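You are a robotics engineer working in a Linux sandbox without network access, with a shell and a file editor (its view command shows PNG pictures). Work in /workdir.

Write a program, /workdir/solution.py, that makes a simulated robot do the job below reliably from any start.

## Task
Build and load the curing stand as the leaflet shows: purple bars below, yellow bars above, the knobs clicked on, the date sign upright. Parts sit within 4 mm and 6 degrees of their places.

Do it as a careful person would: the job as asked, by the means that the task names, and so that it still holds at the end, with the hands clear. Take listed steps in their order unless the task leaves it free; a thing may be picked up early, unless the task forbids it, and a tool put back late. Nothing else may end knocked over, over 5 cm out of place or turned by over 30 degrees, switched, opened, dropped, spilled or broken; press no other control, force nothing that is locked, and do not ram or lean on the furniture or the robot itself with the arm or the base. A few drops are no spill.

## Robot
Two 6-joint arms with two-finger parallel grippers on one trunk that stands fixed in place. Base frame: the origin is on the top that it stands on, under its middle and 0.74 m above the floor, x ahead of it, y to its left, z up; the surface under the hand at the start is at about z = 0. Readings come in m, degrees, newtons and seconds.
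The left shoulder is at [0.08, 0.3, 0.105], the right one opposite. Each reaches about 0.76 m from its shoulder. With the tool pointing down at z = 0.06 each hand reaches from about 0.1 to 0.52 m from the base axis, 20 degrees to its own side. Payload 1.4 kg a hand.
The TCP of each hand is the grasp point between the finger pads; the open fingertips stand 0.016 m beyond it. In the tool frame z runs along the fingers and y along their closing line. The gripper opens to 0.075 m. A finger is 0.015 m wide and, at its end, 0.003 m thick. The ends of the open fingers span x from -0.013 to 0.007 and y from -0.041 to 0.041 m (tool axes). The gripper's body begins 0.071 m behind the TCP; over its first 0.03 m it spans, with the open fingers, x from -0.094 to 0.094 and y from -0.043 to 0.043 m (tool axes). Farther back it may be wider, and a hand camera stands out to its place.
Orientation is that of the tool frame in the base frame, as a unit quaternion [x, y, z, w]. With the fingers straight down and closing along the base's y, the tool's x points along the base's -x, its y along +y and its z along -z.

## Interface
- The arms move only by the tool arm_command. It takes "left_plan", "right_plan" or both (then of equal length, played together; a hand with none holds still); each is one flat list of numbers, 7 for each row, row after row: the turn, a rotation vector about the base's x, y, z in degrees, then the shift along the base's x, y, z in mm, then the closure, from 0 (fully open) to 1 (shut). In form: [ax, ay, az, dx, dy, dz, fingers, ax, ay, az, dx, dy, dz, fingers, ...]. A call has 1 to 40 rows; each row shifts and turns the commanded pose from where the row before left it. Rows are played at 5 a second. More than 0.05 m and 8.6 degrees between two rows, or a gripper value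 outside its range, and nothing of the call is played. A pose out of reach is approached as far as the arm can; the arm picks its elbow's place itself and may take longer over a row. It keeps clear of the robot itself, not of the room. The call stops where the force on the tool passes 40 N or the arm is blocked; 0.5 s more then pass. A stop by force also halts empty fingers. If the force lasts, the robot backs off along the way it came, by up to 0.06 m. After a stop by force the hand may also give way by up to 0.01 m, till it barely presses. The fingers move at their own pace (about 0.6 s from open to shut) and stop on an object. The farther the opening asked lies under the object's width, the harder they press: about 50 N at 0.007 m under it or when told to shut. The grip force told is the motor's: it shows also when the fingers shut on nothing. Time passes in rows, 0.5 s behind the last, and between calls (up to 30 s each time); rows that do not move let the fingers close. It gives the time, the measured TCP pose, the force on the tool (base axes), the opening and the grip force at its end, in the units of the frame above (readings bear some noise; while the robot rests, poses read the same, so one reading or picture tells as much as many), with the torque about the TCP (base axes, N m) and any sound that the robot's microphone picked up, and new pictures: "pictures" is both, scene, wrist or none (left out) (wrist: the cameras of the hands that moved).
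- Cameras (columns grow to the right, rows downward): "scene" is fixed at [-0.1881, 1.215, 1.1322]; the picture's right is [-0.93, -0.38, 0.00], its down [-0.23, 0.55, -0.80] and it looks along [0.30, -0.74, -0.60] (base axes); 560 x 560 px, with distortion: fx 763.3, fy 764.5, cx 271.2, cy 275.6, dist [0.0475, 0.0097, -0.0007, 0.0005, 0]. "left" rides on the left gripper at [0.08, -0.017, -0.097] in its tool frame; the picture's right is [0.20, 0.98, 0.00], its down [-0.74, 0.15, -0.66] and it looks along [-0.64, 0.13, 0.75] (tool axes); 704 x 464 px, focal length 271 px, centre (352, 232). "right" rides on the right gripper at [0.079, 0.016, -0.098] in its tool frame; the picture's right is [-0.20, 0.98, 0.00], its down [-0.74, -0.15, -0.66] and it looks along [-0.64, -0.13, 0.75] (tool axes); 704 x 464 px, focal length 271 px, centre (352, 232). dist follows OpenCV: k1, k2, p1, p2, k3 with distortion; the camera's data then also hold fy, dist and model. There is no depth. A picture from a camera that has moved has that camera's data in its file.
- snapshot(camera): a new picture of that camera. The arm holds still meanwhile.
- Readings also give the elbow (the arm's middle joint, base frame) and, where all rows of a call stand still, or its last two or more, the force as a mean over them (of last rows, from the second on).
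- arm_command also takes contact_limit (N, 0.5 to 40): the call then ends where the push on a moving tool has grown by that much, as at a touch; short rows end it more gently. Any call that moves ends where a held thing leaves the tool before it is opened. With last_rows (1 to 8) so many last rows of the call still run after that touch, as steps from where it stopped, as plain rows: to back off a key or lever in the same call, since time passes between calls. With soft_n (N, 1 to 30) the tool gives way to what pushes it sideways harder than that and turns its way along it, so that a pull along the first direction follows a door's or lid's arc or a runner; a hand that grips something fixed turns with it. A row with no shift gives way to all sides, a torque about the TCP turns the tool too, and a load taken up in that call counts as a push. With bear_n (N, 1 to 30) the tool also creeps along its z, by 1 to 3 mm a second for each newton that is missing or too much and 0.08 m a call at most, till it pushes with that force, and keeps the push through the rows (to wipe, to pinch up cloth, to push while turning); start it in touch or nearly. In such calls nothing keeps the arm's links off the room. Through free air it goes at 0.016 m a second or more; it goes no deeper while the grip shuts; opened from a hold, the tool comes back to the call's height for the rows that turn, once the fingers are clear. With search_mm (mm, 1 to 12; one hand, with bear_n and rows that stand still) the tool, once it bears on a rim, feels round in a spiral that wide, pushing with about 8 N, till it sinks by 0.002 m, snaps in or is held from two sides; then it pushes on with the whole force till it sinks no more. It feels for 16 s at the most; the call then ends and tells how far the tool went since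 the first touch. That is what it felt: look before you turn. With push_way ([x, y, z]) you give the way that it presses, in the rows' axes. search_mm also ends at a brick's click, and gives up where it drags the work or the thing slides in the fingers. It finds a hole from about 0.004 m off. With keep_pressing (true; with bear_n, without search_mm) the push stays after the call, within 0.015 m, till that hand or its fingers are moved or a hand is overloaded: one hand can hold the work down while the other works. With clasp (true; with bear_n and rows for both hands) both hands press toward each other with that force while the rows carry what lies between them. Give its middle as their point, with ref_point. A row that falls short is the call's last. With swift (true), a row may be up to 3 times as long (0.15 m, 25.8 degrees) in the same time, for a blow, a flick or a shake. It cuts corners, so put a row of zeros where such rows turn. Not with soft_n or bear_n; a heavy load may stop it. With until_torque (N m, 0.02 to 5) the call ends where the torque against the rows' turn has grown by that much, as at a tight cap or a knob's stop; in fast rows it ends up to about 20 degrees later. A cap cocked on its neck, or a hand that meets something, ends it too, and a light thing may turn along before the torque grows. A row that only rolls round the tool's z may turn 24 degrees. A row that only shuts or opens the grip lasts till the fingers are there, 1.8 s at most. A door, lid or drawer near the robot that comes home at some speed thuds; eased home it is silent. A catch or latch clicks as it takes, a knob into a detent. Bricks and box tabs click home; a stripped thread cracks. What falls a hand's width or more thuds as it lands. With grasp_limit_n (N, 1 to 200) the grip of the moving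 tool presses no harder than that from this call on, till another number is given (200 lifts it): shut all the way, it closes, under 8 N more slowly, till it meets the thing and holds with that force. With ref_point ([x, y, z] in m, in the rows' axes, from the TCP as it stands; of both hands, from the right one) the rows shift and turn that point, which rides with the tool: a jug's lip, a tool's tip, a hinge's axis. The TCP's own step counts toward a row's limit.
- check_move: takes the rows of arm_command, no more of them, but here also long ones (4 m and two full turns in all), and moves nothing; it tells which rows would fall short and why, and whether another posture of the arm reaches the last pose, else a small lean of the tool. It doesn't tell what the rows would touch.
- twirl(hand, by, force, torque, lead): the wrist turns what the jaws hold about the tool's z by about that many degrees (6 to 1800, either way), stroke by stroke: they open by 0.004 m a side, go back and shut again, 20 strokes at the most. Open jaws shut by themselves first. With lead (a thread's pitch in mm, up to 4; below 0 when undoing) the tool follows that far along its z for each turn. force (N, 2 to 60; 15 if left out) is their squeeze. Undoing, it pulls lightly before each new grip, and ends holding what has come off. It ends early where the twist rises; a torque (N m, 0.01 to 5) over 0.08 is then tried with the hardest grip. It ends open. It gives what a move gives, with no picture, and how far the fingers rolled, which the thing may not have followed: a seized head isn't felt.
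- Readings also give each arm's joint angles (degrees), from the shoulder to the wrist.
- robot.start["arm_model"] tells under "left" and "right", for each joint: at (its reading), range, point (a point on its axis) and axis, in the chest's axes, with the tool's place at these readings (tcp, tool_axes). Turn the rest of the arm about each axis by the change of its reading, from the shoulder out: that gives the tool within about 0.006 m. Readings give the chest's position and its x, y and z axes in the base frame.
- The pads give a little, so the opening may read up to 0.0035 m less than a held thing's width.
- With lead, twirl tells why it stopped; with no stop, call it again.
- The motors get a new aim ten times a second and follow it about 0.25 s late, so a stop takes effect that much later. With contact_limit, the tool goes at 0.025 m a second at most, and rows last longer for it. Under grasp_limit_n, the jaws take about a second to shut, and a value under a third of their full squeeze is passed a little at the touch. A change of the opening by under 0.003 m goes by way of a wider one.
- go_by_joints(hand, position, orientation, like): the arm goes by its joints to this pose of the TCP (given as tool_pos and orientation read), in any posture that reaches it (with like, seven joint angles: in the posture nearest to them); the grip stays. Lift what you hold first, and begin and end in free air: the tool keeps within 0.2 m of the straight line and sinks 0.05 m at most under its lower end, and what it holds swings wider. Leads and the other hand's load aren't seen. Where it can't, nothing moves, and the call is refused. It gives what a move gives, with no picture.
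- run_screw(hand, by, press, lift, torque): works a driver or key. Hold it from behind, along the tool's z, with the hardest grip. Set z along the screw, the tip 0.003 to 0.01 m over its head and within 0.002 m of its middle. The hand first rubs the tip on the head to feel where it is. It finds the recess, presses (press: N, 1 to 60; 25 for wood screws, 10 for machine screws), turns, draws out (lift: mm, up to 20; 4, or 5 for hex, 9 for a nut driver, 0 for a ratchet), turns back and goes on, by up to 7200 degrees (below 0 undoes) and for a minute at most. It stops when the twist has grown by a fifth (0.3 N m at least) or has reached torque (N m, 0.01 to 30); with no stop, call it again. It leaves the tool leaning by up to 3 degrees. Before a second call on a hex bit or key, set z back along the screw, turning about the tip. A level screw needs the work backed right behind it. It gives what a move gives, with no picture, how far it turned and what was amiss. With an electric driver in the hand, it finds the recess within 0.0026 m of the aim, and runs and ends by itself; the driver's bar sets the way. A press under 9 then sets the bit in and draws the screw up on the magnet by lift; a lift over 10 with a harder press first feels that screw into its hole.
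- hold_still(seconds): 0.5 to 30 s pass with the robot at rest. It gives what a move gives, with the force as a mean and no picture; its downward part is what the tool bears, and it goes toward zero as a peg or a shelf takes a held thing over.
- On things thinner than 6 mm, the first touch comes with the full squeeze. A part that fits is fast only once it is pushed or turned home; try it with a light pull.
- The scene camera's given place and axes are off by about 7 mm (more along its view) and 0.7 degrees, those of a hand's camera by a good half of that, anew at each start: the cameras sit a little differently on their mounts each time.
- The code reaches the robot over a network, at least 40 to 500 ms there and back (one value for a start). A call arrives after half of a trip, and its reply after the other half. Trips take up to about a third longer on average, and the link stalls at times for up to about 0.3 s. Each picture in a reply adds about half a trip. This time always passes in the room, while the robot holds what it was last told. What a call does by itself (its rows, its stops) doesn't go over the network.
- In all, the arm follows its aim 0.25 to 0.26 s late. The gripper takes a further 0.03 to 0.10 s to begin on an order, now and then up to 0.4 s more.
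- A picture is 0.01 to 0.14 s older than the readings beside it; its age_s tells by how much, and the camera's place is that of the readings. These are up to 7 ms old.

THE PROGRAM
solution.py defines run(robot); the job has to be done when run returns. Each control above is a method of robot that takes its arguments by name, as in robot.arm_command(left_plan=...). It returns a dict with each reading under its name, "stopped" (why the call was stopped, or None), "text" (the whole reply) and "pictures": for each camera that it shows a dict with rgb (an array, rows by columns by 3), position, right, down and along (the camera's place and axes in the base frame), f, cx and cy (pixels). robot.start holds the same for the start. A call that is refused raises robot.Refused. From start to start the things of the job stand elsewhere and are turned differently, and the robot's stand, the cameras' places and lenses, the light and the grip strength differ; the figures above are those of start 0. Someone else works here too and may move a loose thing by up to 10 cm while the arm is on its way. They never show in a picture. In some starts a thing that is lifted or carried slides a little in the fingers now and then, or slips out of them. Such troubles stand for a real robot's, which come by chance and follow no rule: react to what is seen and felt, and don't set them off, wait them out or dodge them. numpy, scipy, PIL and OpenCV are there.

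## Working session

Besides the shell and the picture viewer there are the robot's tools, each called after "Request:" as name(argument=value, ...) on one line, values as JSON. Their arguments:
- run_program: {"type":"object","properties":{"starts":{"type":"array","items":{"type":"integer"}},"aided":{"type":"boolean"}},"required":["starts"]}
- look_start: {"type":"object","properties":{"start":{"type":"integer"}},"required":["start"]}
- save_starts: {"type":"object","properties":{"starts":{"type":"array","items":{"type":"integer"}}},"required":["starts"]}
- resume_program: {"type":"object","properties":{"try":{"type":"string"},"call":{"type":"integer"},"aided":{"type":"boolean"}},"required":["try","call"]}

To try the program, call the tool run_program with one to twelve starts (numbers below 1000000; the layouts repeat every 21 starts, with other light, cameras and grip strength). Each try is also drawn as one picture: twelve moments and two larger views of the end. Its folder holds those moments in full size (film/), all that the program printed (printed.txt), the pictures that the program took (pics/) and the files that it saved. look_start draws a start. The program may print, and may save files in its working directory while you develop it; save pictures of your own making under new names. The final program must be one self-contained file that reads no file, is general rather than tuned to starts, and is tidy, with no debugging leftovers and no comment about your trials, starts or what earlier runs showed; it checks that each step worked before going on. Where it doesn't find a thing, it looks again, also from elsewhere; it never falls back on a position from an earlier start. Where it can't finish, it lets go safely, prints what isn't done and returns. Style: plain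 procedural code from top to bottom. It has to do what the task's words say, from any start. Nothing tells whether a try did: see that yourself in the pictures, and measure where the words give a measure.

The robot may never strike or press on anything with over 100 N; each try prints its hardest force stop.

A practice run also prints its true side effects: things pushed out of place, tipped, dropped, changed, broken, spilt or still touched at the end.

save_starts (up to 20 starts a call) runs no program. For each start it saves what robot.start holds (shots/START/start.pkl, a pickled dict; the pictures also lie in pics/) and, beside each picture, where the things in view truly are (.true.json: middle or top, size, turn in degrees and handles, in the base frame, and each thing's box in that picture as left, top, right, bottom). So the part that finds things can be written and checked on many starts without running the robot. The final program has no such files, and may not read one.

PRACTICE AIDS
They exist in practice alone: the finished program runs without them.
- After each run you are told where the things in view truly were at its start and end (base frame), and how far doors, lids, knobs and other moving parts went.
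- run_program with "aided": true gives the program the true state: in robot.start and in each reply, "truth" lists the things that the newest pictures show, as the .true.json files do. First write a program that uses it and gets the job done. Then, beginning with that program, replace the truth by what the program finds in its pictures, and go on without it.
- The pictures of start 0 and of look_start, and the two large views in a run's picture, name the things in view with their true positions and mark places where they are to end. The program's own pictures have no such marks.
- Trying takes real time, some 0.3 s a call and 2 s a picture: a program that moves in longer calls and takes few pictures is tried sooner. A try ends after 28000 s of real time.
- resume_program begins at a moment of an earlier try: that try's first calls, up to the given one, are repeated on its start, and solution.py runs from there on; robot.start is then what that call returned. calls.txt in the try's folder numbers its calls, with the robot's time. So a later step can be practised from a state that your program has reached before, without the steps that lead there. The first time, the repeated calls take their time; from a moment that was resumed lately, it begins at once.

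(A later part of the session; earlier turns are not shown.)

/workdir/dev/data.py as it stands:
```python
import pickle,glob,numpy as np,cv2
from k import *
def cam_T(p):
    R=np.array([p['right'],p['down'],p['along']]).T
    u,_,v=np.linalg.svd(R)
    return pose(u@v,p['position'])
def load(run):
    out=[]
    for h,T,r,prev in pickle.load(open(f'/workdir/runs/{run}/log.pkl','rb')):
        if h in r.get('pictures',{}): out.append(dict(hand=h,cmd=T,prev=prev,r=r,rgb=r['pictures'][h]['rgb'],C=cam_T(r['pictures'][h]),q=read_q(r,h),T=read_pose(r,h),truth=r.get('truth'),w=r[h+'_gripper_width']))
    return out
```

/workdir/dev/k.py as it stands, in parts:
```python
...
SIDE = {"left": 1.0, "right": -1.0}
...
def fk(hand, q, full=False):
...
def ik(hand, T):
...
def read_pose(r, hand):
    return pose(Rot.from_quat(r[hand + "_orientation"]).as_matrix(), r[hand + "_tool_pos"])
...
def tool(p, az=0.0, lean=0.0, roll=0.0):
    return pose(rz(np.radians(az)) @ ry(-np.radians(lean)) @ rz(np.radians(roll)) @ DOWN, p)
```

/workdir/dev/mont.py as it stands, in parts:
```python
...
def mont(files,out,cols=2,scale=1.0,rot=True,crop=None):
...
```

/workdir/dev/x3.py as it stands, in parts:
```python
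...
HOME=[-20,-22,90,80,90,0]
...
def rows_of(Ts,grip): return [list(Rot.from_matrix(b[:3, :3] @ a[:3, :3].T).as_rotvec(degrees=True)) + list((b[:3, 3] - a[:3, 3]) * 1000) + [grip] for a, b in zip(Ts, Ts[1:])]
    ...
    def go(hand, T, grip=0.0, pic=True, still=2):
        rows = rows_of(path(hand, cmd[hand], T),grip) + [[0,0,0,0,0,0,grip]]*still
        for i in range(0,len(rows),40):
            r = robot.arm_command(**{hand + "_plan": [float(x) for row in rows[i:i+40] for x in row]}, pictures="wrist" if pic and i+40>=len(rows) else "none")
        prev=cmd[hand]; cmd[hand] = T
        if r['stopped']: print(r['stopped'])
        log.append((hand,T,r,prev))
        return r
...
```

```bash
cd /workdir/dev; cat geo.py sfm.py armfit.py x3.py mont.py fric.py
```

```text
from e import *
from data import *
import armfit,sys
BASE=dict(H=18,Xi=108,hx=122,hy=41,hr=6.5,Yo=51.5,Yl=47,Hl=24,Hr=16.5,Yr=28.3,dt=7.1,db=10,Hd=23.5,p=48,ch=3,e0=86.5,e1=101,px=39.8,pz=7,py=84.5,sx=33,sy0=69,sy1=83.5,sz=25,ix=30.5,iy0=73.5,iy1=79,L=136,W=55,Yd=28.4,zr=0.01)
DECK=dict(BASE,H=11,hr=6,Hl=18,Hr=10,Hd=17)
def frame(v,holder):
    globals().update(v)
    S=[]
    for s in (1,-1):
        S+=[box(s*Xi,s*L,-W,W,0,H),box(-Xi,Xi,s*Yr,s*Yo,zr,Hr),box(-Xi,Xi,s*Yl,s*Yo,Hr,Hl)]
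        c=db-dt
        for a,b in [(-e1,-e0),(-p-db,-p+db),(-db,db),(p-db,p+db),(e0,e1)]:
            S.append(np.vstack([box(a,b,s*Yd,s*Yl,Hr,Hd-ch),box(a+c,b-c,s*(Yd+c),s*Yl,Hd,Hd)[::2]]))
    if holder: S+=[box(-px,px,-py,-Yo,0,pz),box(-sx,sx,-iy0,-sy0,pz,sz),box(-sx,sx,-sy1,-iy1,pz,sz),box(-sx,-ix,-iy1,-iy0,pz,sz),box(ix,sx,-iy1,-iy0,pz,sz)]
    return S,[(a*hx,b*hy,H,hr) for a in (1,-1) for b in (1,-1)]
def pts(sh,S,Hs):
    return np.array([(S[int(k)][int(a)]*(1-t)+S[int(k)][int(b)]*t) if k>=0 else np.array(Hs[int(a)][:3])+Hs[int(a)][3]*ring(1,0)[int(b)] for k,a,b,t in sh['src']])/1000
def param_jac(fn,v):
    S,Hs=fn(v); sh=make_shape(S,Hs); P0=pts(sh,S,Hs)
    return sh,np.stack([pts(sh,*fn(dict(v,**{k:v[k]+1})))-P0 for k in v],2)
def mkview(d):
    m=np.ones((464,704),np.uint8)
    if d['w']<0.02: cv2.fillPoly(m,[np.array([[340,175],[365,175],[455,300],[530,400],[530,464],[170,464],[170,400],[250,300]])],0)
    else: m[160:,110:590]=0
    return dict(clear=m>0,img=cv2.GaussianBlur(d['rgb'].astype(np.float32),(0,0),0.6))
def draw(rgb,uvs,scale=3,crop=None):
    im=cv2.resize(rgb[:,:,::-1],None,fx=scale,fy=scale,interpolation=cv2.INTER_CUBIC)
    for uv in uvs:
        for p in uv: cv2.circle(im,tuple((((p+.5)*scale-.5)*16).astype(int)),12,(255,0,0),-1,cv2.LINE_AA,4)
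    if crop is None:
        a=np.vstack(uvs); crop=np.r_[np.maximum(a.min(0)-10,0),a.max(0)+10]
    crop=(np.array(crop)*scale).astype(int)
    return im[crop[1]:crop[3],crop[0]:crop[2]]
def truth_pose(d,name):
    t=[t for t in d['truth'] if t['name']==name][0]
    T=pose(rz(np.radians(t['yaw'])),t['centre'][:2]+[0])
    return T@pose(np.eye(3),[0,0.0145*(name[0]=='c'),0])
if __name__=='__main__':
    views=[];objs=[]
    for run in ['005_start16','005_start13','005_start6']:
        D,x,_=pickle.load(open(f'../runs/{run}/fit.pkl','rb'))
        o=len(objs); objs+=[truth_pose(D[0],'curing stand base'),truth_pose(D[0],'slatted deck')]
        for d in D:
            S=d['S'].copy(); S[:3,3]*=1+x[6]; S=armfit.vec(x[:6])@S
            if np.linalg.norm(S[:3,3]-objs[o][:3,3])<0.33: views.append(dict(mkview(d),C=S,C0=S.copy(),o=o,rgb=d['rgb']))
    print(len(views))
    V=[dict(BASE),dict(DECK)]; nb=len(BASE); names=list(BASE)
    for it,sig in enumerate([4,4,3,3,2,2,1.5,1.5,1,1,1,1,.8,.8,.8,.8,.8]):
        sh=[param_jac(lambda v:frame(v,k==0),V[k]) for k in (0,1)]
        N=2*nb+6*len(objs)+6*len(views); Hm=np.zeros((N,N)); g=np.zeros(N); es=[]
        for vi,w in enumerate(views):
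            w['uv']=[]
            for k in (0,1):
                T=objs[w['o']+k]
                i,P,uv,n,_=seen_edges(w,w['C'],sh[k][0],T,[(sh[1-k][0],objs[w['o']+1-k])])
                if len(i)<10: continue
                w['uv'].append(uv)
                s,G=profiles(w['img'],uv,n,8); off,st=peaks(s,np.linalg.norm(G,axis=2),sig)
                Jp=point_jac(w['C'],P,n)
                wt=np.minimum(st/25,1)/(1+(off/(sig*.5))**2)**2; es.append(off[st>10])
                J=np.c_[np.einsum('ni,nij->nj',Jp@T[:3,:3],sh[k][1][i]),np.cross(P-T[:3,3],Jp),Jp,-np.cross(P-w['C'][:3,3],Jp),-Jp]
                c=np.r_[k*nb+np.arange(nb),2*nb+6*(w['o']+k)+np.arange(6),2*nb+6*len(objs)+6*vi+np.arange(6)]
                Hm[np.ix_(c,c)]+=J.T@(J*wt[:,None]); g[c]+=J.T@(wt*off)
            c=2*nb+6*len(objs)+6*vi+np.arange(6); pw=np.array([1/.003]*3+[1/.001]*3)**2*(30 if it<3 else 1)
            Hm[c,c]+=pw; g[c]-=pw*np.r_[Rot.from_matrix(w['C'][:3,:3]@w['C0'][:3,:3].T).as_rotvec(),w['C'][:3,3]-w['C0'][:3,3]]
        pw=np.r_[[1e9 if (it<4 or n in('L',)) else 5 for n in names]*2,np.full(6*len(objs),1e3),np.zeros(6*len(views))]
        st=np.linalg.solve(Hm+np.diag(pw),g)
        for k in (0,1):
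            for j,n in enumerate(names): V[k][n]+=st[k*nb+j]
        for j,T in enumerate(objs):
            v=st[2*nb+6*j:][:6]; T[:3,:3]=Rot.from_rotvec(v[:3]).as_matrix()@T[:3,:3]; T[:3,3]+=v[3:]
        for j,w in enumerate(views):
            v=st[2*nb+6*len(objs)+6*j:][:6]; T=w['C']; T[:3,:3]=Rot.from_rotvec(v[:3]).as_matrix()@T[:3,:3]; T[:3,3]+=v[3:]
        print(it,np.median(np.abs(np.concatenate(es))).round(3),end='; ')
    for k in (0,1): print('\n',{n:round(float(v),1) for n,v in V[k].items()})
    for T in objs: print(untwist(T).round(4))
    pickle.dump((V,objs,views),open('../tmp/geo.pkl','wb'))
    w=min(views,key=lambda w:np.linalg.norm(w['C'][:3,3]-objs[w['o']][:3,3]))
    cv2.imwrite('../tmp/m.png',draw(w['rgb'],w['uv'],3.5))
from data import *
import sys,scipy.sparse as sp, scipy.sparse.linalg as spl
F=270.8; K=np.array([[F,0,352-.5],[0,F,232-.5],[0,0,1]])
def skew(v):
    S=np.zeros(v.shape[:-1]+(3,3)); S[...,0,1]=-v[...,2];S[...,0,2]=v[...,1];S[...,1,0]=v[...,2];S[...,1,2]=-v[...,0];S[...,2,0]=-v[...,1];S[...,2,1]=v[...,0]; return S
def sfm(D):
    sift=cv2.SIFT_create(3000,contrastThreshold=0.012,enable_precise_upscale=True)
    feats=[]
    for d in D:
        g=cv2.cvtColor(d['rgb'],cv2.COLOR_RGB2GRAY)
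        m=np.full(g.shape,255,np.uint8)
        if d['w']<0.02: cv2.fillPoly(m,[np.array([[340,175],[365,175],[455,300],[530,400],[530,464],[170,464],[170,400],[250,300]])],0)
        else: m[160:,110:590]=0
        k,de=sift.detectAndCompute(g,m)
        de=np.sqrt(de/de.sum(1,keepdims=True))
        feats.append((np.array([x.pt for x in k]),de))
    parent={}
    def find(a):
        while parent.setdefault(a,a)!=a: parent[a]=parent[parent[a]]; a=parent[a]
        return a
    for i in range(len(D)):
        for j in range(i):
            S=feats[i][1]@feats[j][1].T
            b=S.argmax(1); part=np.partition(S,-2,axis=1)
            d1=np.sqrt(np.maximum(2-2*part[:,-1],0)); d2=np.sqrt(np.maximum(2-2*part[:,-2],0))
            ok=(d1<0.8*d2)&(S.argmax(0)[b]==np.arange(len(b)))
            a=np.nonzero(ok)[0]; b=b[ok]
            ra=np.c_[(feats[i][0][a]-K[:2,2])/F,np.ones(len(a))]@D[i]['C'][:3,:3].T
            rb=np.c_[(feats[j][0][b]-K[:2,2])/F,np.ones(len(b))]@D[j]['C'][:3,:3].T
            ra/=np.linalg.norm(ra,axis=1,keepdims=True); rb/=np.linalg.norm(rb,axis=1,keepdims=True)
            t=D[i]['C'][:3,3]-D[j]['C'][:3,3]
            if np.linalg.norm(t)<0.02: continue
            n=np.cross(t,rb); n/=np.linalg.norm(n,axis=1,keepdims=True)
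            ok=np.abs((n*ra).sum(1))<0.2
            a,b=a[ok],b[ok]
            if len(a)<15: continue
            E,inl=cv2.findEssentialMat(feats[i][0][a],feats[j][0][b],K,cv2.USAC_ACCURATE,0.999,0.8)
            if E is None or inl.sum()<15: continue
            for x,y in zip(a[inl.ravel()>0],b[inl.ravel()>0]): parent[find((i,x))]=find((j,y))
    tr={}
    for a in list(parent): tr.setdefault(find(a),[]).append(a)
    tr=[t for t in tr.values() if len(t)>=3 and len({a[0] for a in t})==len(t)]
    ci=np.array([a[0] for t in tr for a in t]); pi=np.array([k for k,t in enumerate(tr) for a in t]); uv=np.array([feats[a[0]][0][a[1]] for t in tr for a in t])
    Cs=np.array([d['C'] for d in D]); C0=Cs.copy()
    ray=np.einsum('nij,nj->ni',Cs[ci,:3,:3],np.c_[(uv-K[:2,2])/F,np.ones(len(uv))]); ray/=np.linalg.norm(ray,axis=1,keepdims=True)
    Pm=np.eye(3)-ray[:,:,None]*ray[:,None,:]
    A=np.zeros((len(tr),3,3)); bb=np.zeros((len(tr),3)); np.add.at(A,pi,Pm); np.add.at(bb,pi,np.einsum('nij,nj->ni',Pm,Cs[ci,:3,3]))
    X=np.linalg.solve(A+1e-9*np.eye(3),bb[...,None])[...,0]
    n=len(D)
    for it,sig in enumerate([30]*4+[10]*4+[3]*4+[1]*4+[0.5]*8):
        Rc=Cs[ci,:3,:3]; dx=X[pi]-Cs[ci,:3,3]; c=np.einsum('nji,nj->ni',Rc,dx)
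        good=c[:,2]>0.03; z=np.where(good,c[:,2],1)
        r=c[:,:2]/z[:,None]*F+K[:2,2]-uv
        w=good/np.sqrt(1+(r**2).sum(1)/sig**2)/max(sig*.6,0.3)
        Jp=np.zeros((len(c),2,3)); Jp[:,0,0]=Jp[:,1,1]=F/z; Jp[:,:,2]=-F*c[:,:2]/z[:,None]**2
        JX=Jp@Rc.transpose(0,2,1)*w[:,None,None]
        J=np.concatenate([JX@skew(dx),-JX,JX],2)
        cols=np.c_[ci[:,None]*6+np.arange(6),6*n+pi[:,None]*3+np.arange(3)]
        Jm=sp.csr_matrix((J.ravel(),(np.repeat(np.arange(2*len(c)),9),np.repeat(cols,2,0).ravel())),shape=(2*len(c),6*n+3*len(X)))
        pw=np.r_[np.tile([1/.06]*3+[1/.015]*3,n),np.full(3*len(X),1/0.3)]
        pr=np.r_[np.c_[Rot.from_matrix(Cs[:,:3,:3]@C0[:,:3,:3].transpose(0,2,1)).as_rotvec(),Cs[:,:3,3]-C0[:,:3,3]].ravel(),np.zeros(3*len(X))]
        H=(Jm.T@Jm+sp.diags(pw**2)).tocsc(); g=Jm.T@(r*w[:,None]).ravel()+pw**2*pr
        s=-spl.spsolve(H,g,permc_spec='MMD_AT_PLUS_A')
        sc=s[:6*n].reshape(n,6); Cs[:,:3,:3]=Rot.from_rotvec(sc[:,:3]).as_matrix()@Cs[:,:3,:3]; Cs[:,:3,3]+=sc[:,3:]; X+=s[6*n:].reshape(-1,3)
    e=np.linalg.norm(r,axis=1); cnt=np.bincount(ci,e<1,n)
    print('tracks',len(tr),'median err',np.median(e),'per cam',cnt.astype(int))
    return Cs,X,cnt,(ci,pi,uv,e)
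if __name__=='__main__':
    for run in sys.argv[1:]:
        pickle.dump(sfm(load(run)),open(f'/workdir/runs/{run}/sfm.pkl','wb'))
from data import *
from scipy.optimize import least_squares
np.set_printoptions(precision=2,suppress=True,linewidth=220)
def vec(v): return pose(Rot.from_rotvec(v[:3]).as_matrix(),v[3:])
def unvec(T): return np.r_[Rot.from_matrix(T[:3,:3]).as_rotvec(),T[:3,3]]
def grav(h,q):
    def U(q):
        T,s,e,f,w=fk(h,q,True)
        return 9.81*(1.4*(s[2]+e[2])/2+1.0*(e[2]+f[2])/2+0.45*f[2]+0.4*w[2]+0.9*(T@[-0.03,0,-0.11,1])[2])
    return np.array([(U(q+d*0.01)-U(q-d*0.01))/np.radians(0.02) for d in np.eye(6)])
def prep(run):
    D=load(run); Cs,X,cnt,_=pickle.load(open(f'/workdir/runs/{run}/sfm.pkl','rb'))
    for d,C,c in zip(D,Cs,cnt): d['S']=C; d['cnt']=c; d['qr']=ik(d['hand'],d['T']); d['g']=-grav(d['hand'],d['qr']); d['dq']=ik(d['hand'],d['cmd'])-ik(d['hand'],d['prev'])
    M={h:vec(np.mean([unvec(inv(d['T'])@d['C']) for d in D if d['hand']==h],0)) for h in SIDE}
    return D,M
if __name__=='__main__':
  for run in ['005_start16','005_start14','005_start13','005_start6']:
    D,M=prep(run)
    D=[d for d in D if d['cnt']>80]
    for mode in [0,1,2]:
        def res(x,show=False):
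            out=[];Q=[]
            for d in D:
                k=7+24*(d['hand']=='right'); S=d['S'].copy(); S[:3,3]*=1+x[6]; S=vec(x[:6])@S
                q=d['qr']+x[k+6:k+12]+(mode>0)*x[k+12:k+18]*d['g']+(mode>1)*x[k+18:k+24]*np.tanh(d['g']/0.05)
                P=fk(d['hand'],q)@M[d['hand']]@vec(x[k:k+6])
                out.append(np.r_[Rot.from_matrix(S[:3,:3]@P[:3,:3].T).as_rotvec(degrees=True)/.3,(S[:3,3]-P[:3,3])*1000])
                if show: Q.append(ik(d['hand'],S@inv(M[d['hand']]@vec(x[k:k+6])))-q)
            if show: return np.array(out),np.array(Q)
            return np.r_[np.ravel(out),x[7:]/np.tile([.01]*3+[.004]*3+[3]*6+[3]*6+[2]*6,2)]
        x=least_squares(res,np.zeros(55),loss='soft_l1').x
        o,Q=res(x,True)
        print(run,'mode',mode,'rms rot',o[:,:3].std(0)*.3,'pos',o[:,3:].std(0),'joint',Q.std(0),'scale %.3f'%x[6])
        if mode==2:
            for k in (7,31): print('   mount',np.degrees(x[k:k+3]),x[k+3:k+6]*1000,'off',x[k+6:k+12],'comp',x[k+12:k+18],'play',x[k+18:k+24])
    pickle.dump((D,x,Q),open(f'/workdir/runs/{run}/fit.pkl','wb'))
  for d,q in zip(D,Q): print(d['hand'][0],d['qr'].round(),d['g'],np.sign(d['dq']).astype(int),q)

import pickle, time
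np.set_printoptions(precision=2,suppress=True,linewidth=200)
SURVEY=[[-19,-26,81,80,120,-73],[-27,-7,105,74,132,-101],[-98,-20,86,73,84,97],[-88,-13,110,77,56,104],[-18,-10,97,77,55,104],[12,-2,100,78,57,94],[45,-15,97,76,90,0],[55,-12,100,76,118,-95]]
HOME=[-20,-22,90,80,90,0]
def path(hand, A, B, step=0.04, turn=7.5):
    qa, qb = ik(hand, A), ik(hand, B)
    n = 1
    while True:
        Ts = [A] + [fk(hand, qa + (qb - qa) * k / n) for k in range(1, n)] + [B]
        if all(np.linalg.norm(r[:3]) < turn and np.linalg.norm(r[3:6]) < step * 1000 for r in rows_of(Ts,0)): return Ts
        n += 1
def rows_of(Ts,grip): return [list(Rot.from_matrix(b[:3, :3] @ a[:3, :3].T).as_rotvec(degrees=True)) + list((b[:3, 3] - a[:3, 3]) * 1000) + [grip] for a, b in zip(Ts, Ts[1:])]
def run(robot):
    t0=time.time()
    cmd = {h: read_pose(robot.start, h) for h in SIDE}
    log=[]; small=[]
    truth=robot.start['truth']
    def go(hand, T, grip=0.0, pic=True, still=2):
        rows = rows_of(path(hand, cmd[hand], T),grip) + [[0,0,0,0,0,0,grip]]*still
        for i in range(0,len(rows),40):
            r = robot.arm_command(**{hand + "_plan": [float(x) for row in rows[i:i+40] for x in row]}, pictures="wrist" if pic and i+40>=len(rows) else "none")
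        prev=cmd[hand]; cmd[hand] = T
        if r['stopped']: print(r['stopped'])
        log.append((hand,T,r,prev))
        return r
    for h in SIDE:
        p=cmd[h][:3,3].copy(); az=np.degrees(np.arctan2(p[1]-.3*SIDE[h],p[0]-.06))
        for z,lean in ((0.15,6),(0.18,13),(0.21,20)):
            T=cmd[h].copy(); T[2,3]=z; T[:3,:3]=rz(np.radians(az))@ry(-np.radians(lean))@rz(-np.radians(az))@DOWN
            go(h,T,pic=False,still=0)
        go(h,fk(h,HOME),pic=False)
    for h in SIDE:
        for k,q in enumerate(SURVEY): go(h,fk(h,q),0.0 if k in (0,6) else 1.0)
        go(h,fk(h,HOME),0.0,pic=False)
    print('survey',time.time()-t0)
    def near(h,name,k,views):
        c=np.array([t['centre'] for t in truth if t['name']==name][k]); az=np.degrees(np.arctan2(c[1]-.3*SIDE[h],c[0]-.06))
        for back,z,lean,roll in views:
            T=tool([0,0,z],az,lean,roll); a=np.radians(az+roll); T[:2,3]=c[:2]-back*np.array([np.cos(a),np.sin(a)])
            if margin(h,T)>3: go(h,T,0.0)
            else: print('skip',name,roll)
        go(h,fk(h,HOME),0.0,pic=False)
    near('right','corner post',2,[(0.0,0.19,15,-70),(0.0,0.175,12,-30),(0.0,0.175,12,0),(0.03,0.175,12,30),(0.0,0.175,15,70),(0,0.2,20,0)])
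    near('left','date sign',0,[(0,0.17,12,0),(0.0,0.10,0,-90),(0.0,0.10,0,-40),(0.0,0.095,0,0),(0.0,0.10,0,50),(0.0,0.10,0,105),(0,0.17,12,0)])
    near('left','post knob',0,[(0.03,0.17,22,0),(0.0,0.10,12,0),(0.0,0.06,10,0),(0.03,0.17,22,0)])
    go('right',tool([0.26,-0.05,0.21],90,48),0.0,pic=False)
    for roll,grip in ((-60,0),(0,0),(0,1),(40,0),(90,1),(90,0),(130,0)):
        T=tool([0.27,0.07,0.19],-45,12); T[:3,:3]=T[:3,:3]@rz(np.radians(-(roll-45)))
        if margin('left',T)>3:
            go('left',T,grip,pic=False); go('right',cmd['right'],0.0)
    go('right',fk('right',HOME),pic=False)
    rng=np.random.default_rng(0)
    T0=tool([0.33,0.15,0.15],-20,12,30); go('left',T0,pic=False)
    for k in range(4): r=robot.hold_still(seconds=1.0); print(read_pose(r,'left')[:3,3]*1000-T0[:3,3]*1000,end='')
    q0=ik('left',T0)
    for rep in range(2):
      for d in list(np.arange(0,1.6,.15))+list(np.arange(1.35,-1.6,-.15))+list(np.arange(-1.35,0.01,.15)):
        r=go('left',fk('left',q0+d*np.array([1,1,-1,1,1,1])),pic=False,still=rep); small.append((d,ik('left',read_pose(r,'left'))-q0))
    pickle.dump(log,open('log.pkl','wb')); pickle.dump(small,open('small.pkl','wb'))
    print(time.time()-t0, len(log))
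import sys,cv2,numpy as np
def mont(files,out,cols=2,scale=1.0,rot=True,crop=None):
    ims=[]
    for f in files:
        im=cv2.imread(f) if isinstance(f,str) else f
        if crop: im=im[crop[1]:crop[3],crop[0]:crop[2]]
        if rot: im=im[::-1,::-1]
        if scale!=1: im=cv2.resize(im,None,fx=scale,fy=scale,interpolation=cv2.INTER_CUBIC if scale>1 else cv2.INTER_AREA)
        im=np.ascontiguousarray(im)
        if isinstance(f,str): cv2.putText(im,f.split('/')[-1][:-4],(4,14),0,0.5,(0,255,255),1)
        ims.append(im)
    h=max(i.shape[0] for i in ims); w=max(i.shape[1] for i in ims)
    rows=(len(ims)+cols-1)//cols
    M=np.zeros((h*rows,w*cols,3),np.uint8)
    for k,im in enumerate(ims): M[h*(k//cols):h*(k//cols)+im.shape[0],w*(k%cols):w*(k%cols)+im.shape[1]]=im
    cv2.imwrite(out,M)
if __name__=='__main__':
    import glob
    run=glob.glob(f'/workdir/runs/{int(sys.argv[1]):03d}_*')[0]
    cols=int(sys.argv[2]); scale=float(sys.argv[3])
    files=[f for n in sys.argv[4:] for f in sorted(glob.glob(f'{run}/pics/{int(n):03d}_*.png'))]
    mont(files,'/workdir/tmp/m.png',cols,scale,rot=not any('scene' in f for f in files))
from data import *
import armfit
np.set_printoptions(precision=2,suppress=True,linewidth=200)
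for run in ['005_start16','005_start14','005_start13','005_start6']:
    D=load(run)
    for h in SIDE:
        L=[d for d in D if d['hand']==h and np.abs(d['cmd']-d['prev']).max()>1e-6]
        e=np.array([ik(h,d['T'])-ik(h,d['cmd']) for d in L]); dq=np.array([ik(h,d['cmd'])-ik(h,d['prev']) for d in L]); g=np.array([-armfit.grav(h,d['q']) for d in L])
        out=[]
        for j in range(6):
            ok=np.abs(dq[:,j])>3
            A=np.c_[np.ones(ok.sum()),np.sign(dq[ok,j]),g[ok,j]*(j in(1,2,3)),np.sign(dq[ok,j])*np.abs(g[ok,j])*(j==1)]
            x=np.linalg.lstsq(A,e[ok,j],rcond=None)[0]
            out.append(f"J{j+1} {x[:4 if j==1 else 3 if j in (2,3) else 2]} ±{(e[ok,j]-A@x).std():.2f}")
        print(run[-7:],h[0],' '.join(out))
```

View /workdir/start0/pics/000_scene.png

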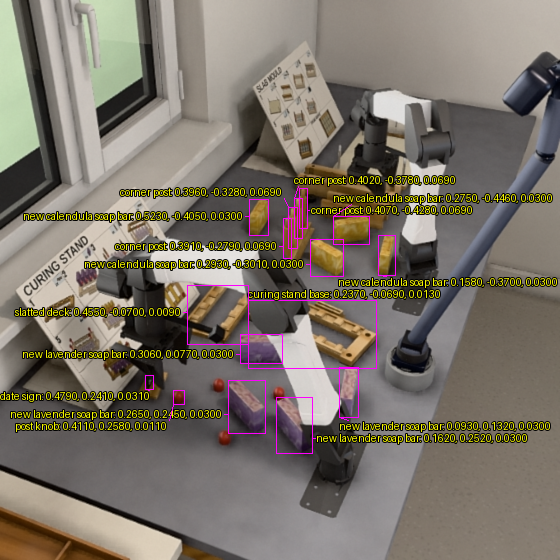

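```bash
cd /workdir/dev; python - <<'E'
from data import *
from mont import mont
D=load('006_start2')
print(len(D))
mont([d['rgb'][:,:,::-1] for d in [D[16],D[18],D[20],D[25],D[30],D[31]]],'../tmp/m.png',2,1.0)
E
ls ../runs/004_start2/pics | head -40
```

```text
40
000_left.json
000_left.png
000_right.json
000_right.png
000_scene.json
000_scene.png
001_left.json
001_left.png
002_left.json
002_left.png
003_left.json
003_left.png
005_left.json
005_left.png
006_left.json
006_left.png
007_left.json
007_left.png
008_left.json
008_left.png
010_left.json
010_left.png
011_left.json
011_left.png
012_left.json
012_left.png
014_left.json
014_left.png
015_left.json
015_left.png
016_left.json
016_left.png
017_left.json
017_left.png
019_left.json
019_left.png
020_right.json
020_right.png
021_scene.json
021_scene.png
```

View /workdir/tmp/m.png

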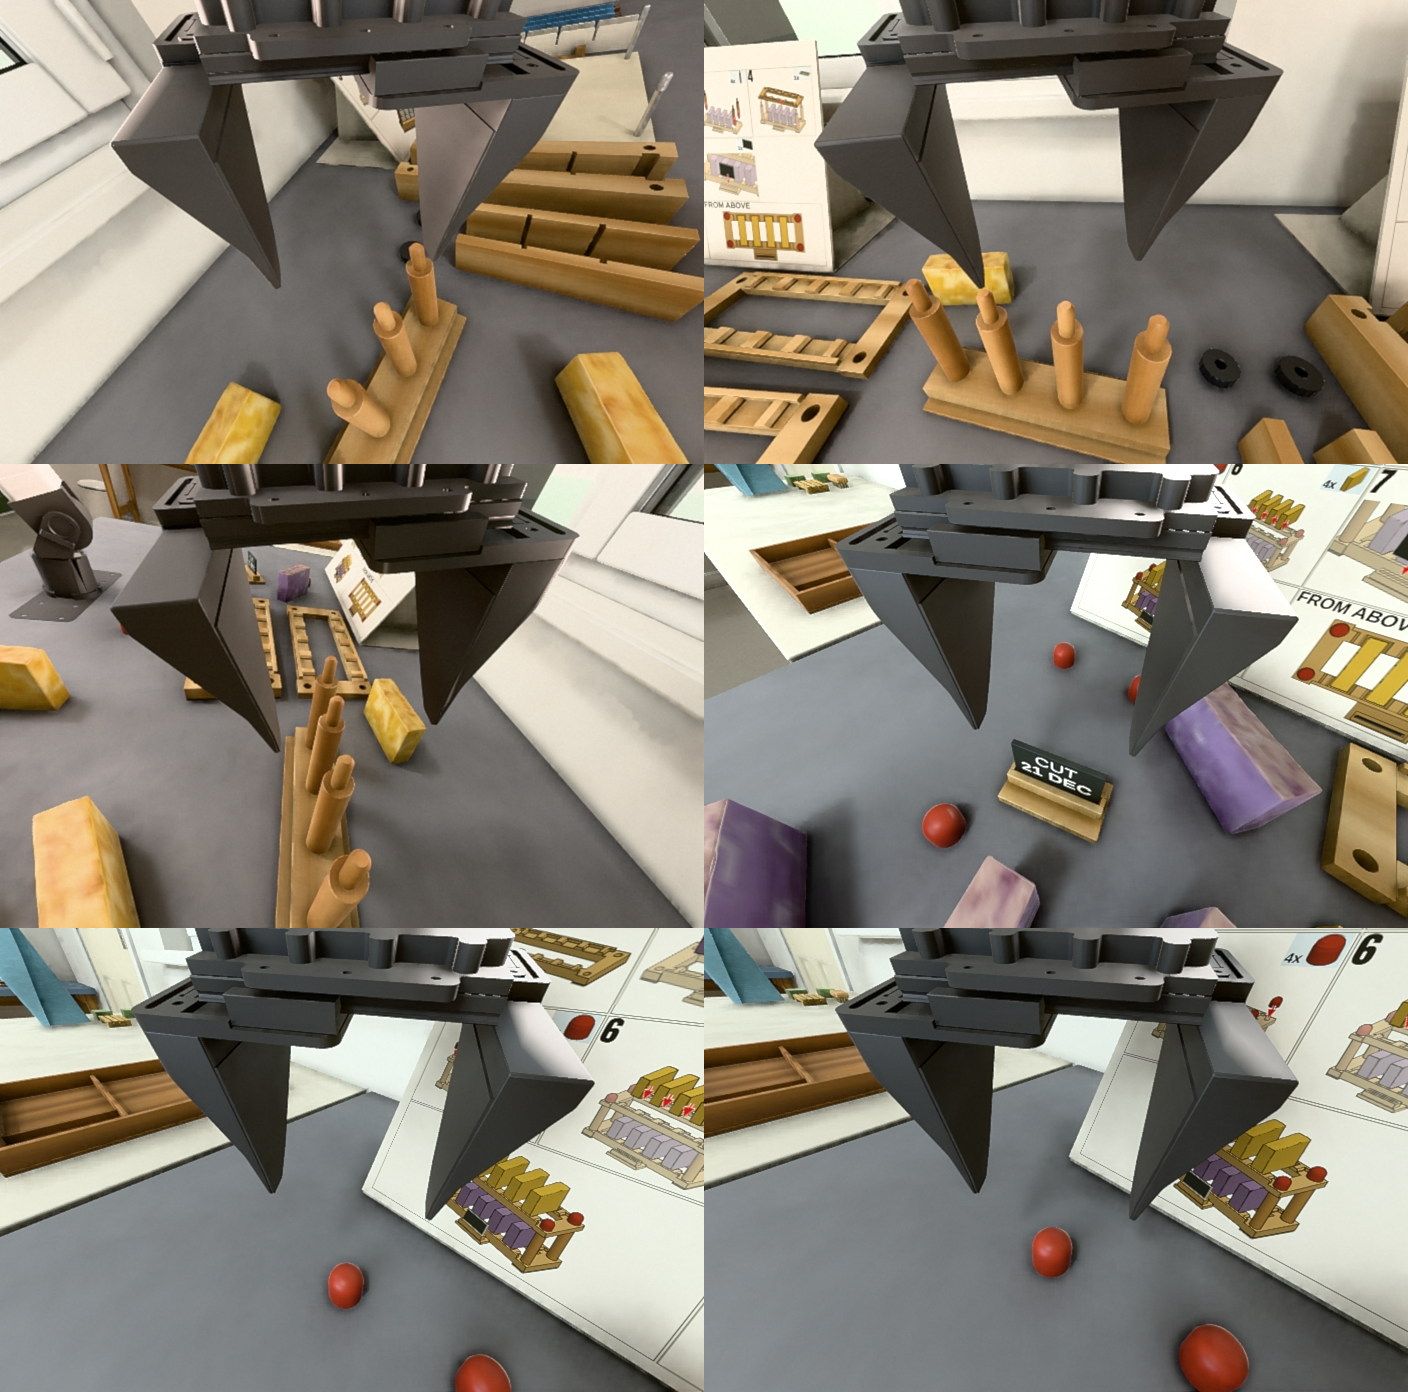

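```bash
cd /workdir/dev; python mont.py 4 2 1.0 1 2 3 5 6 7
```

```text
(no output)
```

View /workdir/tmp/m.png

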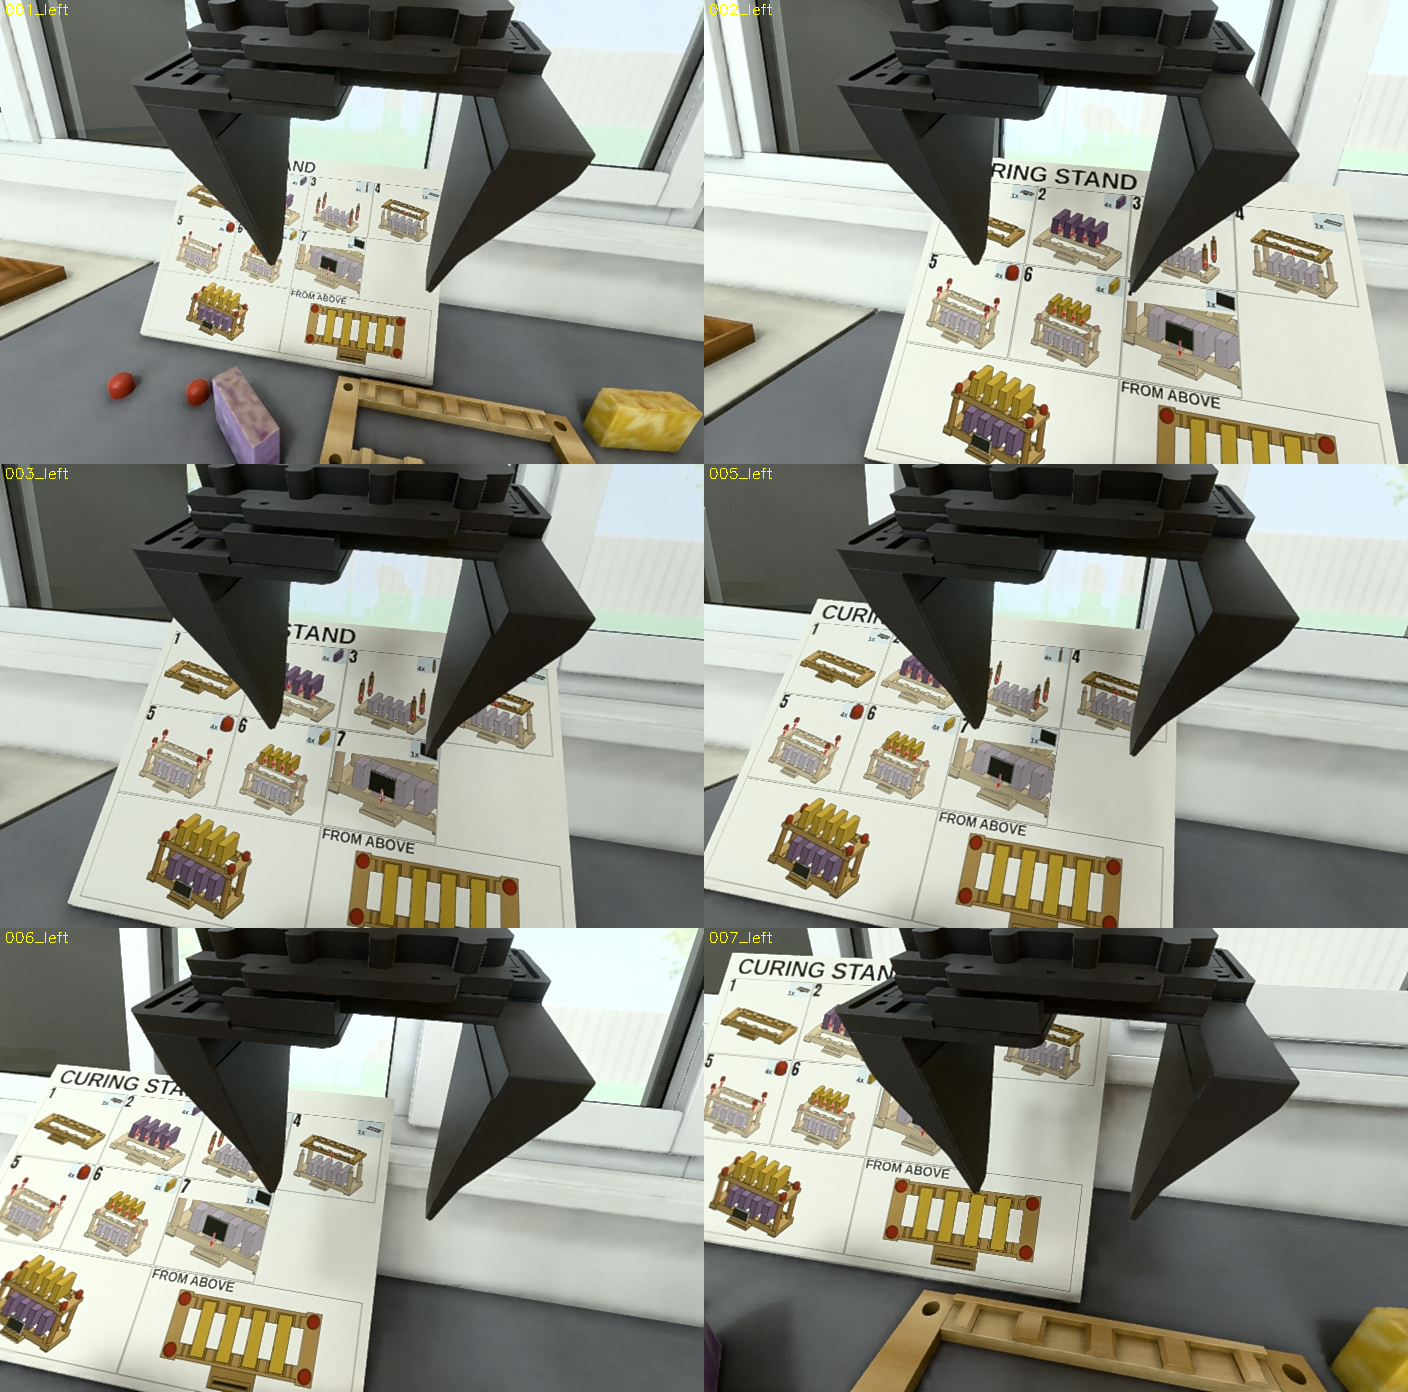

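```bash
cd /workdir/dev; cat summ.py | head -20; python - <<'E'
import json,glob,numpy as np,cv2
im=np.full((4*330,5*400,3),255,np.uint8)
for s in range(20):
    things={}
    for f in glob.glob(f'../shots/{s}/pics/*.true.json'):
        j=json.load(open(f)); j=j if isinstance(j,list) else j.get('things',j)
        for t in j: things[(t['name'],tuple(t['centre']))]=t
    o=np.array([400*(s%5)+200,330*(s//5)+280]); k=240
    f=lambda p:tuple(int(v) for v in o+[-p[1]*k,-p[0]*k*1.0])
    cv2.putText(im,str(s),(o[0]-190,o[1]-200),0,0.8,(0,0,0),2)
    for y in (.3,-.3): cv2.circle(im,f([.06,y]),10,(0,0,0),2); cv2.circle(im,f([.06,y]),int(.42*k),(200,200,200),1)
    cv2.circle(im,f([0,0]),10,(90,90,90),-1)
    for (n,c),t in things.items():
        col={'cur':(0,100,160),'sla':(60,170,220),'cor':(0,60,120),'dat':(0,0,0),'pos':(0,0,255)}.get(n[:3],(200,0,160) if 'lav' in n else (0,200,230))
        a=np.radians(t['yaw']); R=np.array([[np.cos(a),-np.sin(a)],[np.sin(a),np.cos(a)]])
        sx,sy=t['size'][0]/2,t['size'][1]/2
        cv2.fillPoly(im,[np.array([f(np.array(c[:2])+R@[i*sx,j*sy]) for i,j in((1,1),(1,-1),(-1,-1),(-1,1))])],col)
        if n[:3] in('cur','dat'): cv2.line(im,f(c),f(np.array(c[:2])+R@[0,-.09 if n[0]=='c' else -.04]),(0,160,0),2)
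cv2.imwrite('../tmp/m.png',im)
E
```

```text
import json,pickle,numpy as np
from PIL import Image
for s in range(20):
    st=pickle.load(open(f'shots/{s}/start.pkl','rb'))
    th={}
    for c in ['scene','left','right']:
        for t in json.load(open(f'shots/{s}/pics/000_{c}.true.json'))['things']:
            th[(t['name'],tuple(t['centre']))]=t
    p=st['pictures']['scene']
    print('---',s,'cam',p['position'],p['along'],p['f'],p['rgb'].shape,'L',st['left_tool_pos'],'R',st['right_tool_pos'])
    by={}
    for (n,c),t in th.items(): by.setdefault(n,[]).append(f"({c[0]:.3f},{c[1]:.3f},{c[2]:.3f}|{t['yaw']:.0f})")
    for n,v in by.items(): print('  ',n[:14],' '.join(v))
ims=[Image.open(f'shots/{s}/pics/000_scene.png').convert('RGB') for s in range(20)]
for k in range(0,20,6):
    M=Image.new('RGB',(560*3,560*2))
    for i,im in enumerate(ims[k:k+6]): M.paste(im,(560*(i%3),560*(i//3)))
    M.save(f'tmp/m{k//6}.png')
```

View /workdir/tmp/m.png

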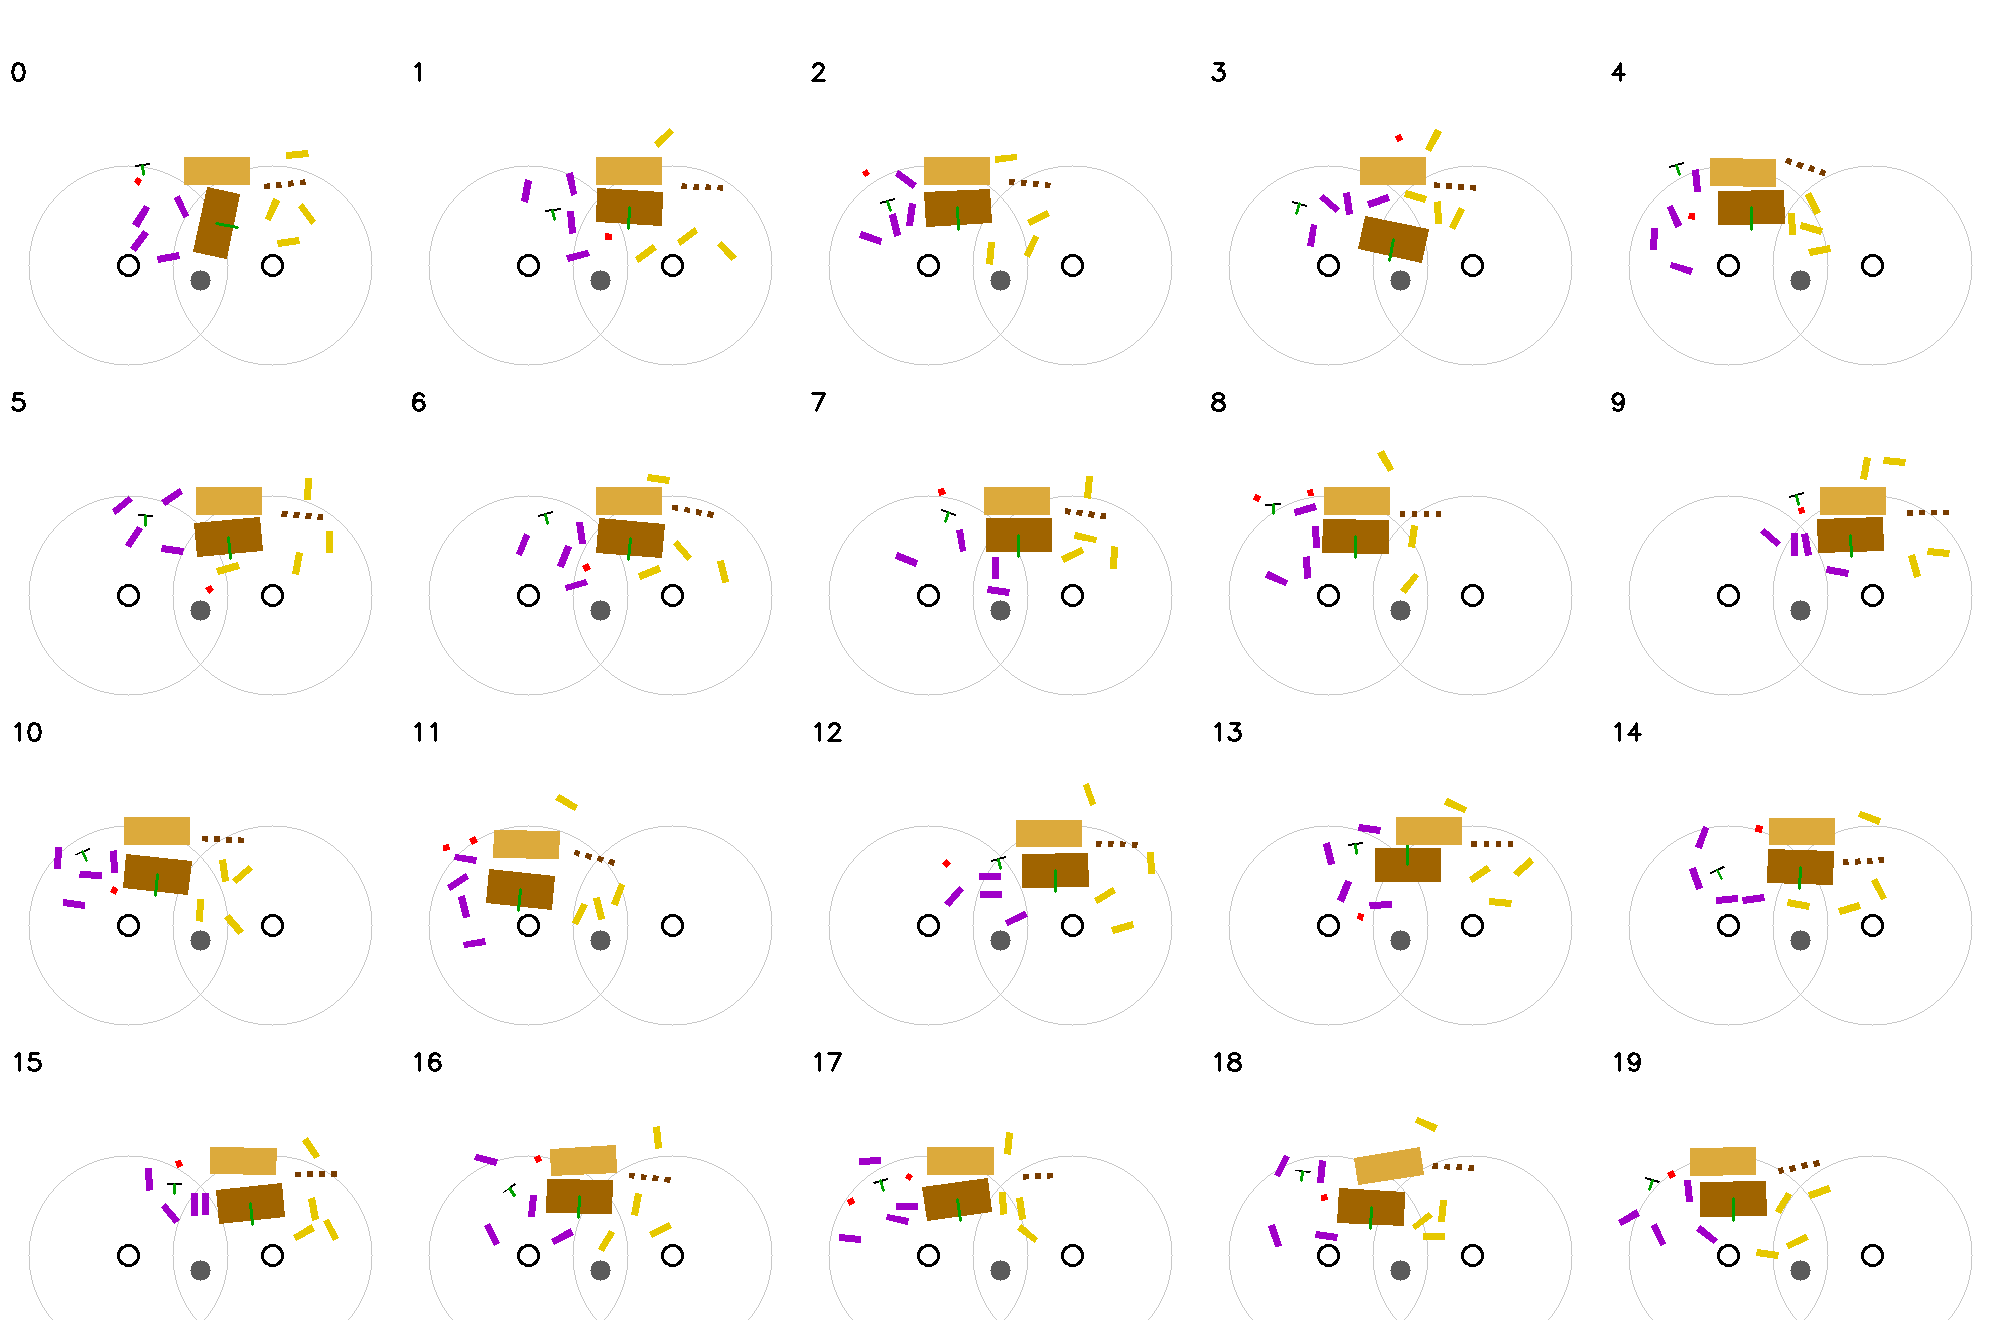

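```bash
cd /workdir/dev; df -h /workdir | tail -1; python - <<'E'
import pickle,numpy as np,cv2
S=pickle.load(open('../runs/006_start2/small.pkl','rb'))
im=np.full((6*130,1000,3),255,np.uint8)
for j in range(6):
    sg=-1 if j==2 else 1
    for k,(d,q) in enumerate(S):
        cv2.circle(im,(10+k*11,int(65+130*j-d*36)),2,(180,180,180),-1); cv2.circle(im,(10+k*11,int(65+130*j-sg*q[j]*36)),3,(0,0,255),-1)
cv2.imwrite('../tmp/m.png',im)
E
```

```text
/dev/vda        252G  2.5G   79G   4% /
```

View /workdir/tmp/m.png

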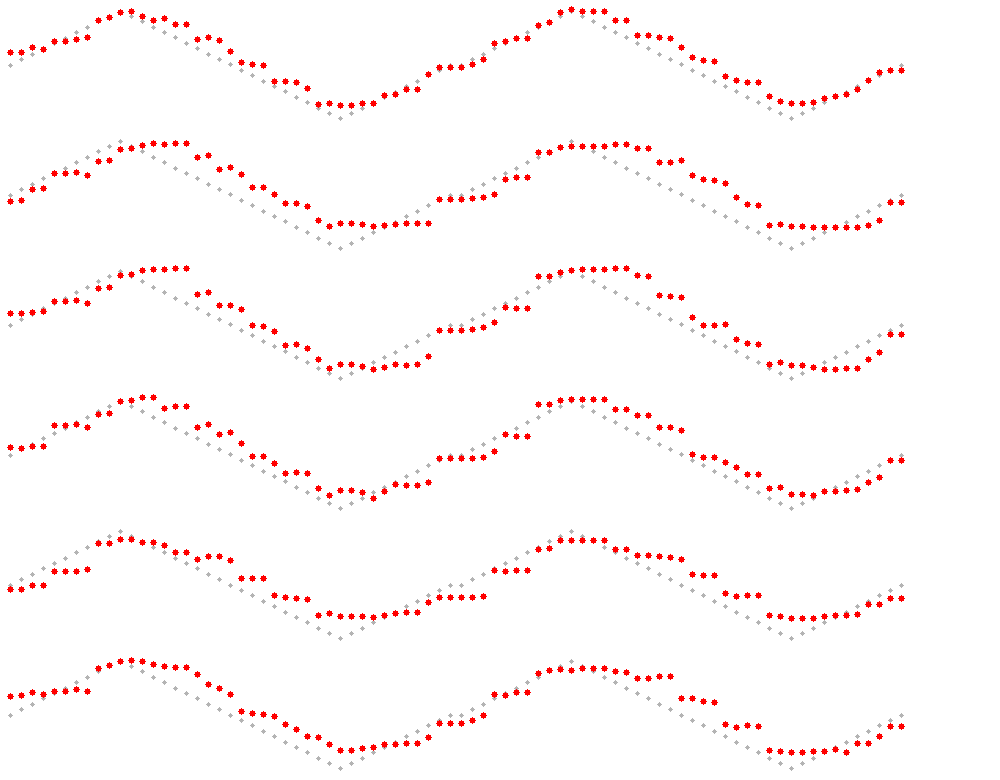

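```bash
cd /workdir/dev; python - <<'E'
s=open('x3.py').read()
s=s[:s.index("    print('survey'")]
s+='''
    pickle.dump(log,open('log.pkl','wb'))
    rng=np.random.default_rng(int(abs(robot.start['right_tool_pos'][0])*1e4+abs(robot.start['left_tool_pos'][0])*1e5))
    out=[]
    def play(h,qs,**kw):
        Ts=[cmd[h]]+[fk(h,q) for q in qs]; cmd[h]=Ts[-1]
        r=robot.arm_command(**{h+'_plan':[float(x) for row in rows_of(Ts,0.5) for x in row]},**kw)
        return ik(h,read_pose(r,h))
    for h in SIDE:
      for trial in range(1):
        az=-SIDE[h]*rng.uniform(0,50); r=rng.uniform(.25,.36)
        T=tool([.06+r*np.cos(np.radians(az)),.3*SIDE[h]+r*np.sin(np.radians(az)),0.2],az,24,rng.uniform(-40,40))
        q0=ik(h,T); go(h,T,0.5,pic=False)
        u=np.array([1,-1,1,1,1,1.])
        modes=dict(A=[1.5,1.5,0,0],A2=[2.5,2.5,1.5,.75,0,0],B=[1.6,-1.4,1.2,-1.05,.9,-.8,.7,-.6,.5,-.4,.3,-.2,.1,0],
                   C=list(np.repeat([1.3,-1.1,.9,-.75,.6,-.45,.3,-.15,0],2)),D=[.9,-.9,.9,-.9,.8,-.8,.7,-.7,.6,-.6,.5,-.5,.4,-.4,.3,-.3,0])
        for m,seq in modes.items():
            for rep in range(5):
                q=q0+rng.normal(0,.25,6)
                out.append((m,h,q,play(h,[q+a*u for a in seq])-q))
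        go(h,fk(h,HOME),pic=False)
    pickle.dump(out,open('fine.pkl','wb'))
'''
open('x4.py','w').write(s)
open('../solution.py','w').write(open('k.py').read()+s)
E
```

```text
(no output)
```

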